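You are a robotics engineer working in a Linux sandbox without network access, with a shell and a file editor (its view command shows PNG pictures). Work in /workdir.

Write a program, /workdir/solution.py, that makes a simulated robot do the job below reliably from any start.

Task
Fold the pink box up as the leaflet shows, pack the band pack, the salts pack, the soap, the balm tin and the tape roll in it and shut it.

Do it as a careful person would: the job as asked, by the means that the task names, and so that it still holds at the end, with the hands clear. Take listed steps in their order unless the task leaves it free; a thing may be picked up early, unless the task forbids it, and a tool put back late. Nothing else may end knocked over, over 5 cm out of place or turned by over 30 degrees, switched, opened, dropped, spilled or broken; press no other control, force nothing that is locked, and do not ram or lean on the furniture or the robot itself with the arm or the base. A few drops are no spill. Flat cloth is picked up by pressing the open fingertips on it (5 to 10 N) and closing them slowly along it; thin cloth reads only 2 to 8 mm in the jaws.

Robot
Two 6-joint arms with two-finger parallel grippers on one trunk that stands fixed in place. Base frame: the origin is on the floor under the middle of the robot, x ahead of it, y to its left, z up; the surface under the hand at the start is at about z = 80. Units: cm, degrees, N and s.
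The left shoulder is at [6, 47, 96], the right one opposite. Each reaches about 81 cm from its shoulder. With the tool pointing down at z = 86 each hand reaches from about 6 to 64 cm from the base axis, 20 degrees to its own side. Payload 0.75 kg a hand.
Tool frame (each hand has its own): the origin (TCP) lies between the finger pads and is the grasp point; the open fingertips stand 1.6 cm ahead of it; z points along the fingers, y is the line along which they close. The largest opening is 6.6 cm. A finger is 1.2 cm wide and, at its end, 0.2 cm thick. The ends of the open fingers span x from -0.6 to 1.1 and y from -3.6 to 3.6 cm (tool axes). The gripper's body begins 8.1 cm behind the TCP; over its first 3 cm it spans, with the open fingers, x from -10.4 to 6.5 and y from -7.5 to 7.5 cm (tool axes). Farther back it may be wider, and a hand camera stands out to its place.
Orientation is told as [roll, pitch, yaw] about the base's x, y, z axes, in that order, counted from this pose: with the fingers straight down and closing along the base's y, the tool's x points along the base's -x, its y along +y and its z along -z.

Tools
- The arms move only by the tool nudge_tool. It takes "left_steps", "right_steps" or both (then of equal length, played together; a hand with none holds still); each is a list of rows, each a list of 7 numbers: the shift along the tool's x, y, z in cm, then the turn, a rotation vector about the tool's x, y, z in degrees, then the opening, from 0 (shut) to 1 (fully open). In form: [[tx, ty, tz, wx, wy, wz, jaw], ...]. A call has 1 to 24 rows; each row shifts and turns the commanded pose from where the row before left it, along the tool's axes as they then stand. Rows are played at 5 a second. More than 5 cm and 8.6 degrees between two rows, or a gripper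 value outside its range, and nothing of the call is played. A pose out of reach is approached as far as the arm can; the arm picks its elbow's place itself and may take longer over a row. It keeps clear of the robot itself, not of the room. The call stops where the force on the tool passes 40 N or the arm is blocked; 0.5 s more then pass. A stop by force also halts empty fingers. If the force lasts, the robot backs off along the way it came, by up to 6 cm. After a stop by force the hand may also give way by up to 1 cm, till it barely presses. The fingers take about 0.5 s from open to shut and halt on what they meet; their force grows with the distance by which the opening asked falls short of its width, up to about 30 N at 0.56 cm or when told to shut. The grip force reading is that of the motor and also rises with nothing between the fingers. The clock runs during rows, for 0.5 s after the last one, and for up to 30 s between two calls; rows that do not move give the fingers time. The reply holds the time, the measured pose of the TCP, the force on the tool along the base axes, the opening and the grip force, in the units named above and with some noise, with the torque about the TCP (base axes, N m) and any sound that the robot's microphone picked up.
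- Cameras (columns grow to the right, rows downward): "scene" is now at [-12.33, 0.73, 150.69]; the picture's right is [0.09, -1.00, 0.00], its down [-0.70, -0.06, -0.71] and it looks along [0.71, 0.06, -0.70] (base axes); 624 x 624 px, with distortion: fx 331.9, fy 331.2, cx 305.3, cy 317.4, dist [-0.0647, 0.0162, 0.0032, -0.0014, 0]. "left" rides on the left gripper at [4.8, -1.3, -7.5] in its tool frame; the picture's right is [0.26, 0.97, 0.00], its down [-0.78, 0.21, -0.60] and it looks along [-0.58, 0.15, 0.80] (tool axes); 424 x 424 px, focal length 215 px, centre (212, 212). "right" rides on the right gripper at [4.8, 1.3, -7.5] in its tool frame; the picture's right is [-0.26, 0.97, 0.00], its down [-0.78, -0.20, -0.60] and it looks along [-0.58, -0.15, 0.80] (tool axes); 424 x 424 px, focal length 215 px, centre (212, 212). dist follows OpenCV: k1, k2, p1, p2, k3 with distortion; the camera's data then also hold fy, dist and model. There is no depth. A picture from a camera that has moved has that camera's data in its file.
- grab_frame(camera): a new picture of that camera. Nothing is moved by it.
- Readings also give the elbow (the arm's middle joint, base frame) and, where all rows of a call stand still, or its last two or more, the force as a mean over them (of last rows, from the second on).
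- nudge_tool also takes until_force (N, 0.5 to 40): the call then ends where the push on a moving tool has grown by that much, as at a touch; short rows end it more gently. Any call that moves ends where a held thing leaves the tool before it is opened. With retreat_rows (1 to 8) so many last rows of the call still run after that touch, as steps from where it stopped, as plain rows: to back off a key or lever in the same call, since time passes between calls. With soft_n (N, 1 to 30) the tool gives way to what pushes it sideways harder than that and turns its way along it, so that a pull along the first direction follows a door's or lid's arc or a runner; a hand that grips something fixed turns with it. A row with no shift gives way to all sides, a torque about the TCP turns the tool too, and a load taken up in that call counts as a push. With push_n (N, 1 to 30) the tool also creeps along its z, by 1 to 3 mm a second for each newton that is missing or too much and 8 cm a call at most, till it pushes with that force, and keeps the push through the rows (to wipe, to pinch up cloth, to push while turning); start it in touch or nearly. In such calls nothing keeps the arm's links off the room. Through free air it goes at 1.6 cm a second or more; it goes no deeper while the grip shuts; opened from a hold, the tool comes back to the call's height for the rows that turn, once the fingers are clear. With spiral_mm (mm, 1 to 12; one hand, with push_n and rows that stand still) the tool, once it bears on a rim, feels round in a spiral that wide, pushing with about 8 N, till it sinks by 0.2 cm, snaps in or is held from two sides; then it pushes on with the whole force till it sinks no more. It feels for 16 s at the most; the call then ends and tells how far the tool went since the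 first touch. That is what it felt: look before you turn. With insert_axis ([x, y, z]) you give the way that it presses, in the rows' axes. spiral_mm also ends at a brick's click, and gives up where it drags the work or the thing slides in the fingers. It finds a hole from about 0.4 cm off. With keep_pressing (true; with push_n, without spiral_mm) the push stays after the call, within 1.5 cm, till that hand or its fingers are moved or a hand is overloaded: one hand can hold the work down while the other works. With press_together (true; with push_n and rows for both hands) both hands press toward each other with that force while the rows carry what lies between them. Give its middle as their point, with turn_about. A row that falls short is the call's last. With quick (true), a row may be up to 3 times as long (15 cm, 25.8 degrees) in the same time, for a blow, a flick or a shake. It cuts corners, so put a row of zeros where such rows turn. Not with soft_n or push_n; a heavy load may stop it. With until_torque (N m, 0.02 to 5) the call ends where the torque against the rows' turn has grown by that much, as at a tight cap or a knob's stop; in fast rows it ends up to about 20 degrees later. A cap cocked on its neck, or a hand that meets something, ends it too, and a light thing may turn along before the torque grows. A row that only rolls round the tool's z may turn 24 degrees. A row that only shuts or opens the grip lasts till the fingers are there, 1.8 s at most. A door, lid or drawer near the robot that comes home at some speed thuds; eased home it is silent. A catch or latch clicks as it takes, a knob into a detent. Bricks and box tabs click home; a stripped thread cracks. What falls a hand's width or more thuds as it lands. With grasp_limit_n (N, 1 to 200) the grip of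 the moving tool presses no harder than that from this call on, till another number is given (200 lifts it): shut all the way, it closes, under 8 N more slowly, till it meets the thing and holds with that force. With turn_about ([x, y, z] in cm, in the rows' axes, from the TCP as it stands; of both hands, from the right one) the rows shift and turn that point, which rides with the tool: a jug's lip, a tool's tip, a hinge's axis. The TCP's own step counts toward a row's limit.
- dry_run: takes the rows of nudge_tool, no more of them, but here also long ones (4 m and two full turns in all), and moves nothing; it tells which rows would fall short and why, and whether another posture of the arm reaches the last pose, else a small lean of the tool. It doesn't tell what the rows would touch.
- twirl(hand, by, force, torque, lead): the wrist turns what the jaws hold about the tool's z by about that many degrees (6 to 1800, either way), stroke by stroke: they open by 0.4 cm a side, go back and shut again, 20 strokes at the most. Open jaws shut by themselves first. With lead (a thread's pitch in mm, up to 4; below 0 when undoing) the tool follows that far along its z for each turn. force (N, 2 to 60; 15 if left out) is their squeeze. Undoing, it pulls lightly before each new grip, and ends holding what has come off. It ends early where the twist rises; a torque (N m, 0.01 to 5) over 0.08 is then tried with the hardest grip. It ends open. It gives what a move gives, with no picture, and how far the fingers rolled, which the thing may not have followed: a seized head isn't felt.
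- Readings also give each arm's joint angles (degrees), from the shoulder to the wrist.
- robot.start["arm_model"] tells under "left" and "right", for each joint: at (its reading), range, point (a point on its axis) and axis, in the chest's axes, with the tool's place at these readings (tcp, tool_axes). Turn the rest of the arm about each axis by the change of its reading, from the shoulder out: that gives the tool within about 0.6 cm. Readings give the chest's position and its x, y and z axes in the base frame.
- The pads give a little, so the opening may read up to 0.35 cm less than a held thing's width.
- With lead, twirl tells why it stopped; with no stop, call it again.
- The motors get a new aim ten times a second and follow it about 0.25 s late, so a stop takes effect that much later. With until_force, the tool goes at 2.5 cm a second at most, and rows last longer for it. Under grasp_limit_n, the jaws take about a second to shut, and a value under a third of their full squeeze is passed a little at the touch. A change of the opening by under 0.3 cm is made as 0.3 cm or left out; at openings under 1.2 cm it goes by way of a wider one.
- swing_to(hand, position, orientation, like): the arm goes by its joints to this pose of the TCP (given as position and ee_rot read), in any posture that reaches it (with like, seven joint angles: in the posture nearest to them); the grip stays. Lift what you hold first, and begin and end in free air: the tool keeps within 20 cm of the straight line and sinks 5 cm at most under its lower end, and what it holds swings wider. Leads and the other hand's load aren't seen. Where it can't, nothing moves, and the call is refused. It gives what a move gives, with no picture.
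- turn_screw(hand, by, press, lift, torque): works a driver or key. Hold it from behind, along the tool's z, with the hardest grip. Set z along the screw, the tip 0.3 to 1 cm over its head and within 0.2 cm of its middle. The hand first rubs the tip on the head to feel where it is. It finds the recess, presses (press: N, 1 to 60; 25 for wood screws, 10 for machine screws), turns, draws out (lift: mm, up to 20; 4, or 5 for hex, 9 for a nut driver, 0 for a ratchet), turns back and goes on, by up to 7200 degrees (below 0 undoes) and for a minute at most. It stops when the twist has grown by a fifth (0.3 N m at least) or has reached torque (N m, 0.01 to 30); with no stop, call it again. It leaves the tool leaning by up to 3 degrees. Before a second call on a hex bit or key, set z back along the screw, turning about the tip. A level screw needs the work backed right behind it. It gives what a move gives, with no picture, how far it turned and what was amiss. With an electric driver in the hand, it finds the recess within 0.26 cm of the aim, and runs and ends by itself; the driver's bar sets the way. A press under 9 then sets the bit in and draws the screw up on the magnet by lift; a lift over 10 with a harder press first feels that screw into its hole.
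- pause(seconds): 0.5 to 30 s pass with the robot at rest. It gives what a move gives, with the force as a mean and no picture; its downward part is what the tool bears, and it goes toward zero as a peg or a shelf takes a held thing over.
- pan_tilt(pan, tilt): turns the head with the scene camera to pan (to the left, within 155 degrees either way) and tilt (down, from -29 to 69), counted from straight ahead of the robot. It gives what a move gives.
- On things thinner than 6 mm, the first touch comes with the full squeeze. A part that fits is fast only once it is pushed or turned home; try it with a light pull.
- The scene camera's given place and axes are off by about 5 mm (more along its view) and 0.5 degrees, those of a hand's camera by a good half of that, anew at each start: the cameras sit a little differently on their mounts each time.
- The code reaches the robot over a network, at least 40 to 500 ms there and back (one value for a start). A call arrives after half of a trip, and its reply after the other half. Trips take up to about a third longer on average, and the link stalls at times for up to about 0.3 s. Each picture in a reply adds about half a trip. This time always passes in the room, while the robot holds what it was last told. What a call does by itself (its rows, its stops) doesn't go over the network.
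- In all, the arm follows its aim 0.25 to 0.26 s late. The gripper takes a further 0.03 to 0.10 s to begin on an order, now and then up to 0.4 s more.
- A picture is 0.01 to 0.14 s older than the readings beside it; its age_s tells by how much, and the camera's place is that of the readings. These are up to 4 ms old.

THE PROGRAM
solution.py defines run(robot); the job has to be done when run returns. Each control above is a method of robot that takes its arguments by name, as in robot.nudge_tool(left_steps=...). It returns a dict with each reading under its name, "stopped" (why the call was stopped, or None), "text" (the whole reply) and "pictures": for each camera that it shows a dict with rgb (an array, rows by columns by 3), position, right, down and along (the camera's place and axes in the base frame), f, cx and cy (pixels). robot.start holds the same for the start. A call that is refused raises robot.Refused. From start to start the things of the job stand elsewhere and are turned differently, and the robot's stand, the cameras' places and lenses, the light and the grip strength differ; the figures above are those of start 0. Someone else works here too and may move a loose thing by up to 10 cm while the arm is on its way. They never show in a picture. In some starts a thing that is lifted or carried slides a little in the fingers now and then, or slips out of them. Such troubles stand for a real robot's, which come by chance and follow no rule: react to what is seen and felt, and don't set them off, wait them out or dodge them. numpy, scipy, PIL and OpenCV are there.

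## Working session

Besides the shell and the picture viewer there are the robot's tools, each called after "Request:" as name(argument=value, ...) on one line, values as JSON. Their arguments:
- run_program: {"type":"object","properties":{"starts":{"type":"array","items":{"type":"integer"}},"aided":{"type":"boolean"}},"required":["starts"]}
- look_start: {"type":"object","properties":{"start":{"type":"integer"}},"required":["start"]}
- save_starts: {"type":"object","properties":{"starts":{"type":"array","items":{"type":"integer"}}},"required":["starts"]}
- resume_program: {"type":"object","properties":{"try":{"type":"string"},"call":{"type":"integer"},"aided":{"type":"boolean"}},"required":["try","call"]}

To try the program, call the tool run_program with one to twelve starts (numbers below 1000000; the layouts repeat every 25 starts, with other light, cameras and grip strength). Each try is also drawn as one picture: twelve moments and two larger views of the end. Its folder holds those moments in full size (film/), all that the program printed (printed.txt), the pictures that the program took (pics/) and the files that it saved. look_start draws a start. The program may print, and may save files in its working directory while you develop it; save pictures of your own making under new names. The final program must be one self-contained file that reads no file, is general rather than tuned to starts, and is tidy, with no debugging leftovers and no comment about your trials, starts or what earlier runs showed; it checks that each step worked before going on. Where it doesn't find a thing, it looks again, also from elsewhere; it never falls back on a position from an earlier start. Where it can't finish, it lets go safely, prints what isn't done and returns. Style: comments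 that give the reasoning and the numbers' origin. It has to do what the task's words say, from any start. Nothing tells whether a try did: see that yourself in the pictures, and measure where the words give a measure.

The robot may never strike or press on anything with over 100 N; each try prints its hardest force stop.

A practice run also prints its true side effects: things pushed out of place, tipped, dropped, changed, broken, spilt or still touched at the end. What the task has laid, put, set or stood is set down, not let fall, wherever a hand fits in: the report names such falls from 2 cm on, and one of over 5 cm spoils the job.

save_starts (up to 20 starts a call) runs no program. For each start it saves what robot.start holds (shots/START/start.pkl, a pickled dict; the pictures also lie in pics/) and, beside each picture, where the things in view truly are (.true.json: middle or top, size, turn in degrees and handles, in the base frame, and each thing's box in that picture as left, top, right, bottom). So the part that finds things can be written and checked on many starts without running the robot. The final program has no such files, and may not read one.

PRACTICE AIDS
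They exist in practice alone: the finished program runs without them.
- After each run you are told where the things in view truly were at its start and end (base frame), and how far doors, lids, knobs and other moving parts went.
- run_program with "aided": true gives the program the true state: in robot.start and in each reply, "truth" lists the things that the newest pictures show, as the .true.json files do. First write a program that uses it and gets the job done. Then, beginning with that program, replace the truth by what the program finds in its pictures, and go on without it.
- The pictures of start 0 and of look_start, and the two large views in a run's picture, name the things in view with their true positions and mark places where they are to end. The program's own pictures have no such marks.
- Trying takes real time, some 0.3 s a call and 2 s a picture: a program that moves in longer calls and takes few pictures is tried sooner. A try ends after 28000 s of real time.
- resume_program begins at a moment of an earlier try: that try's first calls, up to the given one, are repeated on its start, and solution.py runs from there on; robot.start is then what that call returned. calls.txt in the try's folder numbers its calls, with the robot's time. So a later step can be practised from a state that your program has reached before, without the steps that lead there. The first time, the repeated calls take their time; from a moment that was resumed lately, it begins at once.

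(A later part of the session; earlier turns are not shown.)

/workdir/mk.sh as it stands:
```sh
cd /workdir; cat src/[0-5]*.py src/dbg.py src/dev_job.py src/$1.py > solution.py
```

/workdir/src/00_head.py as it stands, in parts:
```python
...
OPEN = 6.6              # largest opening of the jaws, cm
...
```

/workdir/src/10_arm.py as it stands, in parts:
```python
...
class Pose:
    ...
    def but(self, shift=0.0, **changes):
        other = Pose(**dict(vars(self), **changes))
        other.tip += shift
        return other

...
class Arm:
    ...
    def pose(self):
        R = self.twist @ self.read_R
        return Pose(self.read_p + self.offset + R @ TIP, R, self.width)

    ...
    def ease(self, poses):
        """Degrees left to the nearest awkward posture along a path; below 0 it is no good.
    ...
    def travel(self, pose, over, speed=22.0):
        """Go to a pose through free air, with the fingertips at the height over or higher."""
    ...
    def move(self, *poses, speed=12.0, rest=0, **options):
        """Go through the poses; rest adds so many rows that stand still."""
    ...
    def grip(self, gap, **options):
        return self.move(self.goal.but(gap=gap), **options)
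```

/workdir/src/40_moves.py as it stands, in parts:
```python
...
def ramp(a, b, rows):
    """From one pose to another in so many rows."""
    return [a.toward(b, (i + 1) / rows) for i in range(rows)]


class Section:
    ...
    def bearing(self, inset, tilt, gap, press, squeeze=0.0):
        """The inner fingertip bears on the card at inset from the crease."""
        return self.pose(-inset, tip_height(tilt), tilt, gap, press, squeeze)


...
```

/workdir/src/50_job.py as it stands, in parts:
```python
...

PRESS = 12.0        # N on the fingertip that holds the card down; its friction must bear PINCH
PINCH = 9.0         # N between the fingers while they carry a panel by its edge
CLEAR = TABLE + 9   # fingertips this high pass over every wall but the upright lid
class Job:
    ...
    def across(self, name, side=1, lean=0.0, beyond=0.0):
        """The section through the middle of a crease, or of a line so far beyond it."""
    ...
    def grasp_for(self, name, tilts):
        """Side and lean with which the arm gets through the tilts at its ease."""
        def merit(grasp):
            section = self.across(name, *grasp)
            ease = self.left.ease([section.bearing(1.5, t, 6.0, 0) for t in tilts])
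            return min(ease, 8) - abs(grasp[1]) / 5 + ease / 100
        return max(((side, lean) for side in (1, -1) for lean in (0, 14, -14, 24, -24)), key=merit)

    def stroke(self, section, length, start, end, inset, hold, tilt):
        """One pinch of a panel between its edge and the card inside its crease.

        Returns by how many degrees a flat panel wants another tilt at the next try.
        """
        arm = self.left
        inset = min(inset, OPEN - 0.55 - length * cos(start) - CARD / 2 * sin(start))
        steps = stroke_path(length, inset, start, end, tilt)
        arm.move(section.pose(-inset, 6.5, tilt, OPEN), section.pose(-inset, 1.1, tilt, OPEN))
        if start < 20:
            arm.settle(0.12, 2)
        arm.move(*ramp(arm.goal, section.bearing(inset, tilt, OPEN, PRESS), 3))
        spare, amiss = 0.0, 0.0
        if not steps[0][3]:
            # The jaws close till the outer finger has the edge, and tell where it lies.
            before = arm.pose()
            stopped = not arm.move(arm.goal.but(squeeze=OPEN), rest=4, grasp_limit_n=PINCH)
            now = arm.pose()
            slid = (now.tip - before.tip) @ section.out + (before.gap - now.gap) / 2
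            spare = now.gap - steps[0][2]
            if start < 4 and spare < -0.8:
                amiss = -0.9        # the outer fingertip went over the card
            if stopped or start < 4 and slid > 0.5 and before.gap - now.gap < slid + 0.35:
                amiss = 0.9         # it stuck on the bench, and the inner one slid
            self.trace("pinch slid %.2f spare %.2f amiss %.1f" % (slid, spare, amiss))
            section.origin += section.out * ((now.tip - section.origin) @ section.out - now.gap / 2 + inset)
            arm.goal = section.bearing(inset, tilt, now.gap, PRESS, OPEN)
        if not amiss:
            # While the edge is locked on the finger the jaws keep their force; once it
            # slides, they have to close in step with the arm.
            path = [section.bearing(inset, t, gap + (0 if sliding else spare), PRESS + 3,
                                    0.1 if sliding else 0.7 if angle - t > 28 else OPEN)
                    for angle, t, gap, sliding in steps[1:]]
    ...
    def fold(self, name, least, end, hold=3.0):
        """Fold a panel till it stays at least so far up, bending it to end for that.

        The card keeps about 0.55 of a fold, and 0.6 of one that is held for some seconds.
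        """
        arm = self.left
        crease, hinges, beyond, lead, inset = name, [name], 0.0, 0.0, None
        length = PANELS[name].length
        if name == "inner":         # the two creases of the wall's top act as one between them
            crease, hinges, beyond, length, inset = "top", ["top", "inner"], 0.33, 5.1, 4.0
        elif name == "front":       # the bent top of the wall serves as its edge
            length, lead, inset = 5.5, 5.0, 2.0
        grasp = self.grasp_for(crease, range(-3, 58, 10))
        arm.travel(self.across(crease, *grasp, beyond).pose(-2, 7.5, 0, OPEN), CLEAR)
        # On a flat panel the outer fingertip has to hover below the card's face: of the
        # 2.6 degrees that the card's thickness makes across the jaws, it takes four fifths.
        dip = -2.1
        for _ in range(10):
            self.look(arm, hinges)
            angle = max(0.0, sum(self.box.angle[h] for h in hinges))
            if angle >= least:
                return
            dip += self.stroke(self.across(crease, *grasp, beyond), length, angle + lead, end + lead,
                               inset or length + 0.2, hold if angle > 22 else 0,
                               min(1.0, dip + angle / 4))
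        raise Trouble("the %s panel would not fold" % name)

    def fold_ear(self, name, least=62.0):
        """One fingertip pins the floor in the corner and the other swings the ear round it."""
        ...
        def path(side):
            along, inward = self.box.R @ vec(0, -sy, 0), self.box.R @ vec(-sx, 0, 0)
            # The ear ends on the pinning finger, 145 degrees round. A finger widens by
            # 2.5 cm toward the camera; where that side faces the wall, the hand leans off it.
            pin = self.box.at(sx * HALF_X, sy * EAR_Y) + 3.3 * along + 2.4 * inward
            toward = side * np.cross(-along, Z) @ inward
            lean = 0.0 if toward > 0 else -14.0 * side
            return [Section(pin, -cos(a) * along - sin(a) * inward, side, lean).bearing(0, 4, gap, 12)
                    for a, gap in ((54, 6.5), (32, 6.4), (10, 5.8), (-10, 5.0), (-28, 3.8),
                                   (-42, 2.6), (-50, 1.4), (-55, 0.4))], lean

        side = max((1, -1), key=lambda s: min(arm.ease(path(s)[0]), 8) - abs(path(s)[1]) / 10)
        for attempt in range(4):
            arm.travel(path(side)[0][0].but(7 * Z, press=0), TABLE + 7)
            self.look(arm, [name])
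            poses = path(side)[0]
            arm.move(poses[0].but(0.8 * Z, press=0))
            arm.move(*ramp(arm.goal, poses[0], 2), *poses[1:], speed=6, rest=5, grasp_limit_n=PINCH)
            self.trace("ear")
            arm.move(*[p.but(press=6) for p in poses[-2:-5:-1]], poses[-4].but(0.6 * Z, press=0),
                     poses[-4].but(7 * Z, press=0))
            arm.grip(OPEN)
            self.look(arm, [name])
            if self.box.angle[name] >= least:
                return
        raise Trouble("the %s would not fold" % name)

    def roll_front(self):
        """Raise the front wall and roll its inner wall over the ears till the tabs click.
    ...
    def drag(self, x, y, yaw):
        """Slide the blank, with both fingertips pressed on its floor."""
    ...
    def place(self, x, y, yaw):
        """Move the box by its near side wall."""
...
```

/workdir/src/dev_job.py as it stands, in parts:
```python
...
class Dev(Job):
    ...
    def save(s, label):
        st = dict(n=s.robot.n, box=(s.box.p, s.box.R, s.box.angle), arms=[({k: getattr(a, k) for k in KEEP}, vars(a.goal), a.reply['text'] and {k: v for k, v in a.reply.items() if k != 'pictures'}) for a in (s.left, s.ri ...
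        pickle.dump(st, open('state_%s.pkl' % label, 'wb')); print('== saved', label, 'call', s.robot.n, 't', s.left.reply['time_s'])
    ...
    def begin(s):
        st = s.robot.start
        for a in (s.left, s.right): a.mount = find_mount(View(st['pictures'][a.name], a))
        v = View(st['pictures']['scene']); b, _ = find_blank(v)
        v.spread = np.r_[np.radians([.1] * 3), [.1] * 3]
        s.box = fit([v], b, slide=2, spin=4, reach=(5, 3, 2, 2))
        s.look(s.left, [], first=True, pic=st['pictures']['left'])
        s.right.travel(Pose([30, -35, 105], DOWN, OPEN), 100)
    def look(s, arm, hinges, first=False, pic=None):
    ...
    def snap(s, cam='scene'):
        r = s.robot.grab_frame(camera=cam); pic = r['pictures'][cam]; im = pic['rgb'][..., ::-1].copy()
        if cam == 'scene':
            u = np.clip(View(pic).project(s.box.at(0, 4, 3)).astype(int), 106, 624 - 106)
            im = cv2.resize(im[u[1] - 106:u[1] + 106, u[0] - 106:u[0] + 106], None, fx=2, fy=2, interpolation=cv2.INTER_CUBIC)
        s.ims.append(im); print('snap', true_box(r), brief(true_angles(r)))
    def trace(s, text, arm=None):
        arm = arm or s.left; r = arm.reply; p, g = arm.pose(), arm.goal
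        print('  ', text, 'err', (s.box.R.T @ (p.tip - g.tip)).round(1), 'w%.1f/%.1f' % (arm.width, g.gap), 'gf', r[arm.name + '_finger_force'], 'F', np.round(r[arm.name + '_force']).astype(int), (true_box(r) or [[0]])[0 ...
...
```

```bash
cd /workdir
python3 - <<'E'
s=open('src/50_job.py').read()
s=s.replace("PRESS = 12.0 ","PRESS = 15.0 ").replace("PINCH = 9.0 ","PINCH = 14.0")
s=s.replace("""        arm.move(section.pose(-inset, 6.5, tilt, OPEN), section.pose(-inset, 1.1, tilt, OPEN))
""","""        # The outer finger comes down well outside the panel, and then moves in.
        wide = min(1.2, max(0.0, inset - 0.6)) if start > 35 else 1.2
        arm.move(section.pose(wide - inset, 6.5, tilt, OPEN), section.pose(wide - inset, 1.6, tilt, OPEN),
                 section.pose(-inset, 1.1, tilt, OPEN))
""")
s=s.replace("""            if stopped or start < 4 and slid > 0.5 and before.gap - now.gap < slid + 0.35:
                amiss = 0.9         # it stuck on the bench, and the inner one slid
""","""            if stopped or start < 4 and slid > 0.9:
                amiss = 0.6         # it stuck on the bench, and the inner one slid
""")
s=s.replace("""            if start < 4 and spare < -0.8:
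                amiss = -0.9 ""","""            if start < 4 and spare < -1.2:
                amiss = -0.6 """)
s=s.replace("dip = -2.1","dip = -1.8")
s=s.replace("length, lead, inset = 5.5, 5.0, 2.0","length, lead, inset = 5.1, 0.0, 2.0")
a=s.index("            arm.move(poses[0].but(0.8 * Z, press=0))"); b=s.index("            arm.grip(OPEN)\n            self.look(arm, [name])")
s=s[:a]+"""            arm.move(poses[0].but(0.8 * Z, press=0))
            done = arm.move(*ramp(arm.goal, poses[0], 2), *poses[1:], speed=6, rest=5, grasp_limit_n=9)
            self.trace("ear")
            if done:
                arm.move(*[p.but(press=4) for p in poses[-2:-5:-1]])
            arm.move(arm.goal.but(0.6 * Z, press=0), arm.goal.but(7 * Z, press=0))
"""+s[b:]
s=s.replace(".bearing(0, 4, gap, 12)",".bearing(0, 4, gap, 9)")
s+='''
    def straighten(self, name):
        """Stand a side wall upright between the fingers: it then sags back by 10 degrees only."""
        arm = self.left
        side = self.grasp_for(name, [0])[0]
        arm.travel(self.across(name, side).pose(-2.8, 8, 0, OPEN), CLEAR)
        self.look(arm, [name])
        section = self.across(name, side)
        arm.move(section.pose(-2.8, 2.8, 0, OPEN))
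        arm.move(section.pose(-0.7, 2.8, 0, 0.9), speed=4, rest=3)
        arm.move(section.pose(-2.8, 2.8, 0, OPEN), section.pose(-2.8, 8, 0, OPEN))
        self.look(arm, [name])
'''
open('src/50_job.py','w').write(s)
E
cat > src/x7.py <<'E'
def script(J):
    J.begin()
    cx, cy0 = J.box.p[:2]
    near, cy = np.clip(cx, 39.5, 44.5), max(cy0 + 1.5, 22)
    if J.left.ease([J.across('side-', *J.grasp_for('side-', range(-3, 58, 10))).bearing(1.5, t, 6, 0) for t in range(-3, 58, 10)]) < 0:
        J.drag(near, cy, J.box.yaw)
    J.fold('side-', 77, 138, 8); J.save('side-')
    J.place(39.5, cy, 0)
    J.fold('side+', 77, 138, 8); J.save('sides')
    for e in ('front ear+', 'back ear+'): J.fold_ear(e)
    J.place(near, cy, 0)
    for e in ('front ear-', 'back ear-'): J.fold_ear(e)
    J.snap(); J.save('ears')
    J.place(39.5, cy, 0)
    J.straighten('side+')
    J.fold('inner', 75, 160); J.snap(); J.save('inner')
    J.fold('front', 38, 88); J.snap(); J.save('front')
    J.place(39.5, max(22, cy0 - 9.5), 0); J.save('placed')
    J.roll_front(); J.snap(); J.save('roll')
E
sh mk.sh x7
```

```text
(no output)
```

Request:
run_program(starts=[16,12,3], aided=true)

```text
start 16: the program ran to its end; ended at 515 s after 284 calls; force stops 1, the hardest at 40 N; side effects: none; picture: runs/028_start16/film.png
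truly, at the start (base frame, cm): pink box middle [49.6, 24.3, 80.1], turned -3.0 degrees; band pack middle [48.5, -4.4, 81.5], turned -87.0 degrees; pink box inside top [49.6, 24.5, 80.3], turned -3.0 degrees; salts pack middle [41.1, -4.2, 81.6], turned -94.0 degrees; soap middle [33.8, -4.3, 81.3], turned -88.0 degrees; balm tin middle [45.0, -14.2, 81.3], turned -90.0 degrees; tape roll middle [36.5, -14.2, 81.6], turned -90.0 degrees; dark goods tray middle [41.0, -9.0, 80.5], turned -90.0 degrees; add key middle [58.1, -10.5, 85.9], slid to -0.0 (shut 0.0, open 0.2); start key middle [58.1, -14.5, 85.9], slid to -0.0 (shut 0.0, open 0.2); pink box left front ear middle [35.4, 14.3, 80.1], turned to -0.0 degrees (shut 90.0, open 0.0); pink box left side middle [36.0, 25.0, 80.1], turned to 0.0 degrees (shut 90.0, open 0.0); clear key middle [58.1, -18.5, 85.9], slid to -0.0 (shut 0.0, open 0.2); hold timer middle [57.5, -14.5, 82.9], turned -90.0 degrees; pink box left back ear middle [36.6, 35.6, 80.1], turned to 0.0 degrees (shut 90.0, open 0.0); strap ring middle [54.7, -24.5, 80.2], turned 0.0 degrees
truly, at the end (base frame, cm): pink box middle [34.9, 6.9, 81.6], turned -6.0 degrees; band pack middle [48.8, -4.4, 81.5], turned -91.0 degrees; pink box inside top [34.9, 7.1, 81.8], turned -6.0 degrees; salts pack middle [40.1, -7.2, 81.6], turned -103.0 degrees; soap middle [33.8, -4.3, 81.3], turned -88.0 degrees; balm tin middle [45.0, -14.2, 81.3], turned -90.0 degrees; tape roll middle [36.5, -14.2, 81.6], turned -90.0 degrees; pink box right back ear middle [45.7, 14.9, 84.1], turned to 71.6 degrees (shut 90.0, open 0.0); pink box right side middle [47.2, 5.9, 83.8], turned to 62.3 degrees (shut 90.0, open 0.0); pink box right lid wing middle [49.5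, 26.5, 80.3], turned to 1.4 degrees (shut 90.0, open 0.0); pink box back wall middle [35.9, 17.4, 80.6], turned to 2.1 degrees (shut 90.0, open 0.0); pink box right front ear middle [43.9, -2.3, 86.0], turned to 74.1 degrees (shut 90.0, open 0.0); pink box lid middle [36.9, 27.4, 80.3], turned to 2.8 degrees (shut 90.0, open 0.0); pink box left back ear middle [26.3, 17.0, 83.8], turned to 66.2 degrees (shut 90.0, open 0.0); pink box inner wall middle [33.9, -3.4, 88.3], turned to 86.2 degrees (shut 90.0, open 0.0); pink box front wall middle [34.0, -2.9, 84.3], turned to 40.9 degrees (shut 90.0, open 0.0)
truly, parts that move: add key slides from 0 (shut) to 2 (open) mm: -0 at the start, -0 to -0 on the way, -0 at the end; start key slides from 0 (shut) to 2 (open) mm: -0 at the start, -0 to -0 on the way, -0 at the end; pink box left front ear turns from 90 (shut) to 0 (open) degrees: -0 at the start, -0.4 to 144 on the way, 72.6 at the end; pink box left side turns from 90 (shut) to 0 (open) degrees: 0 at the start, 0 to 134.3 on the way, 76 at the end; clear key slides from 0 (shut) to 2 (open) mm: -0 at the start, -0 to -0 on the way, -0 at the end; pink box left back ear turns from 90 (shut) to 0 (open) degrees: 0 at the start, -1.1 to 125.9 on the way, 66.2 at the end; pink box front wall turns from 90 (shut) to 0 (open) degrees: -0 at the start, -0.4 to 91.7 on the way, 40.9 at the end; pink box wall top turns from 90 (shut) to 0 (open) degrees: -0 at the start, -0.2 to 8.9 on the way, -0.1 at the end

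start 12: the program ran to its end; ended at 278 s after 158 calls; force stops 5, the hardest at 40 N; side effects: kit box left front ear is still touched; picture: runs/028_start12/film.png
truly, at the start (base frame, cm): pink box middle [37.5, 15.6, 80.1], turned -12.0 degrees; band pack middle [43.4, -15.1, 81.5], turned -88.0 degrees; pink box inside top [37.5, 15.8, 80.3], turned -12.0 degrees; salts pack middle [36.0, -14.8, 81.6], turned -95.0 degrees; soap middle [28.7, -14.8, 81.3], turned -89.0 degrees; balm tin middle [39.7, -24.9, 81.3], turned -91.0 degrees; tape roll middle [31.2, -24.8, 81.6], turned -91.0 degrees; pink box wall top middle [34.7, 2.5, 80.1], turned to -0.0 degrees (shut 90.0, open 0.0); pink box front wall middle [35.3, 5.2, 80.1], turned to -0.0 degrees (shut 90.0, open 0.0); pink box left front ear middle [22.0, 7.9, 80.1], turned to -0.0 degrees (shut 90.0, open 0.0); pink box inner wall middle [34.2, -0.2, 80.1], turned to -0.0 degrees (shut 90.0, open 0.0); pink box left side middle [24.2, 18.4, 80.1], turned to 0.0 degrees (shut 90.0, open 0.0); dark goods tray middle [35.8, -19.6, 80.5], turned -91.0 degrees; pink box right front ear middle [48.6, 2.3, 80.1], turned to -0.0 degrees (shut 90.0, open 0.0); add key middle [53.1, -20.5, 85.9], slid to -0.0 (shut 0.0, open 0.2); start key middle [53.1, -24.5, 85.9], slid to -0.0 (shut 0.0, open 0.2)
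truly, at the end (base frame, cm): pink box middle [30.2, 18.2, 80.2], turned -6.0 degrees; band pack middle [43.4, -15.1, 81.5], turned -88.0 degrees; pink box inside top [30.2, 18.4, 80.3], turned -6.0 degrees; salts pack middle [36.0, -14.8, 81.6], turned -95.0 degrees; soap middle [28.7, -14.8, 81.3], turned -89.0 degrees; balm tin middle [39.7, -24.9, 81.3], turned -91.0 degrees; tape roll middle [31.2, -24.8, 81.6], turned -91.0 degrees; pink box right side middle [43.7, 16.8, 80.3], turned to 4.0 degrees (shut 90.0, open 0.0); pink box right front ear middle [42.6, 6.1, 80.3], turned to 0.2 degrees (shut 90.0, open 0.0); pink box right back ear middle [44.8, 27.3, 80.3], turned to 0.1 degrees (shut 90.0, open 0.0); pink box front wall middle [29.0, 7.7, 80.2], turned to -0.0 degrees (shut 90.0, open 0.0); pink box back wall middle [31.3, 28.8, 80.2], turned to 0.0 degrees (shut 90.0, open 0.0); pink box wall top middle [28.7, 4.9, 80.1], turned to 0.0 degrees (shut 90.0, open 0.0); middle bench drawer middle [45.0, 15.0, 66.8], slid to 0.0 (shut 0.0, open 36.0); pink box inner wall middle [28.5, 2.2, 80.2], turned to 0.0 degrees (shut 90.0, open 0.0); pink box right lid wing middle [44.9, 37.8, 80.2], turned to 0.0 degrees (shut 90.0, open 0.0)
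truly, parts that move: pink box wall top turns from 90 (shut) to 0 (open) degrees: -0 at the start, -0 to -0 on the way, 0 at the end; pink box front wall turns from 90 (shut) to 0 (open) degrees: -0 at the start, -0 to 0.4 on the way, -0 at the end; pink box left front ear turns from 90 (shut) to 0 (open) degrees: -0 at the start, -6.4 to -0 on the way, -0.6 at the end; pink box inner wall turns from 90 (shut) to 0 (open) degrees: -0 at the start, -0 to -0 on the way, 0 at the end; pink box left side turns from 90 (shut) to 0 (open) degrees: 0 at the start, 0 to 138.2 on the way, 80 at the end; pink box right front ear turns from 90 (shut) to 0 (open) degrees: -0 at the start, -0 to 0.3 on the way, 0.2 at the end; add key slides from 0 (shut) to 2 (open) mm: -0 at the start, -0 to -0 on the way, -0 at the end; start key slides from 0 (shut) to 2 (open) mm: -0 at the start, -0 to -0 on the way, -0 at the end

start 3: the program ran to its end; ended at 274 s after 167 calls; force stops 3, the hardest at 44 N; side effects: none; picture: runs/028_start3/film.png
truly, at the start (base frame, cm): pink box middle [44.5, 36.3, 80.1], turned -7.0 degrees; band pack middle [48.5, 5.6, 81.5], turned -87.0 degrees; pink box inside top [44.6, 36.5, 80.3], turned -7.0 degrees; salts pack middle [41.1, 5.8, 81.6], turned -94.0 degrees; soap middle [33.8, 5.7, 81.3], turned -88.0 degrees; balm tin middle [45.0, -4.2, 81.3], turned -90.0 degrees; tape roll middle [36.5, -4.2, 81.6], turned -90.0 degrees; dark goods tray middle [41.0, 1.0, 80.5], turned -90.0 degrees; pink box left front ear middle [29.7, 27.4, 80.1], turned to -0.0 degrees (shut 90.0, open 0.0); pink box front wall middle [43.2, 25.8, 80.1], turned to -0.0 degrees (shut 90.0, open 0.0); pink box left side middle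 [31.0, 38.1, 80.1], turned to 0.0 degrees (shut 90.0, open 0.0); pink box wall top middle [42.8, 23.0, 80.1], turned to -0.0 degrees (shut 90.0, open 0.0); add key middle [58.1, -0.5, 85.9], slid to -0.0 (shut 0.0, open 0.2); start key middle [58.1, -4.5, 85.9], slid to -0.0 (shut 0.0, open 0.2); pink box inner wall middle [42.4, 20.3, 80.1], turned to -0.0 degrees (shut 90.0, open 0.0); clear key middle [58.1, -8.5, 85.9], slid to -0.0 (shut 0.0, open 0.2)
truly, at the end (base frame, cm): pink box middle [37.7, 38.5, 80.2], turned 0.0 degrees; band pack middle [48.5, 5.6, 81.5], turned -87.0 degrees; pink box inside top [37.7, 38.7, 80.3], turned 0.0 degrees; salts pack middle [41.1, 5.8, 81.6], turned -94.0 degrees; soap middle [33.8, 5.7, 81.3], turned -88.0 degrees; balm tin middle [45.0, -4.2, 81.3], turned -90.0 degrees; tape roll middle [36.5, -4.2, 81.6], turned -90.0 degrees; pink box right side middle [51.3, 38.6, 80.3], turned to 3.1 degrees (shut 90.0, open 0.0); pink box right front ear middle [51.3, 27.8, 80.3], turned to 0.1 degrees (shut 90.0, open 0.0); pink box right back ear middle [51.3, 49.1, 80.3], turned to 0.2 degrees (shut 90.0, open 0.0); pink box front wall middle [37.7, 27.9, 80.2], turned to 0.1 degrees (shut 90.0, open 0.0); pink box back wall middle [37.7, 49.2, 80.2], turned to -0.0 degrees (shut 90.0, open 0.0); pink box wall top middle [37.7, 25.1, 80.2], turned to -0.0 degrees (shut 90.0, open 0.0); middle bench drawer middle [50.0, 35.0, 66.8], slid to 0.0 (shut 0.0, open 36.0); pink box inner wall middle [37.8, 22.4, 80.2], turned to -0.0 degrees (shut 90.0, open 0.0); pink box right lid wing middle [50.3, 59.6, 80.2], turned to 0.0 degrees (shut 90.0, open 0.0)
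truly, parts that move: pink box left front ear turns from 90 (shut) to 0 (open) degrees: -0 at the start, -17.5 to 0.1 on the way, -5.8 at the end; pink box front wall turns from 90 (shut) to 0 (open) degrees: -0 at the start, -0 to 0.2 on the way, 0.1 at the end; pink box left side turns from 90 (shut) to 0 (open) degrees: 0 at the start, 0 to 142.5 on the way, 83 at the end; pink box wall top turns from 90 (shut) to 0 (open) degrees: -0 at the start, -0 to -0 on the way, -0 at the end; add key slides from 0 (shut) to 2 (open) mm: -0 at the start, -0 to -0 on the way, -0 at the end; start key slides from 0 (shut) to 2 (open) mm: -0 at the start, -0 to -0 on the way, -0 at the end; pink box inner wall turns from 90 (shut) to 0 (open) degrees: -0 at the start, -0 to -0 on the way, -0 at the end; clear key slides from 0 (shut) to 2 (open) mm: -0 at the start, -0 to -0 on the way, -0 at the end
```

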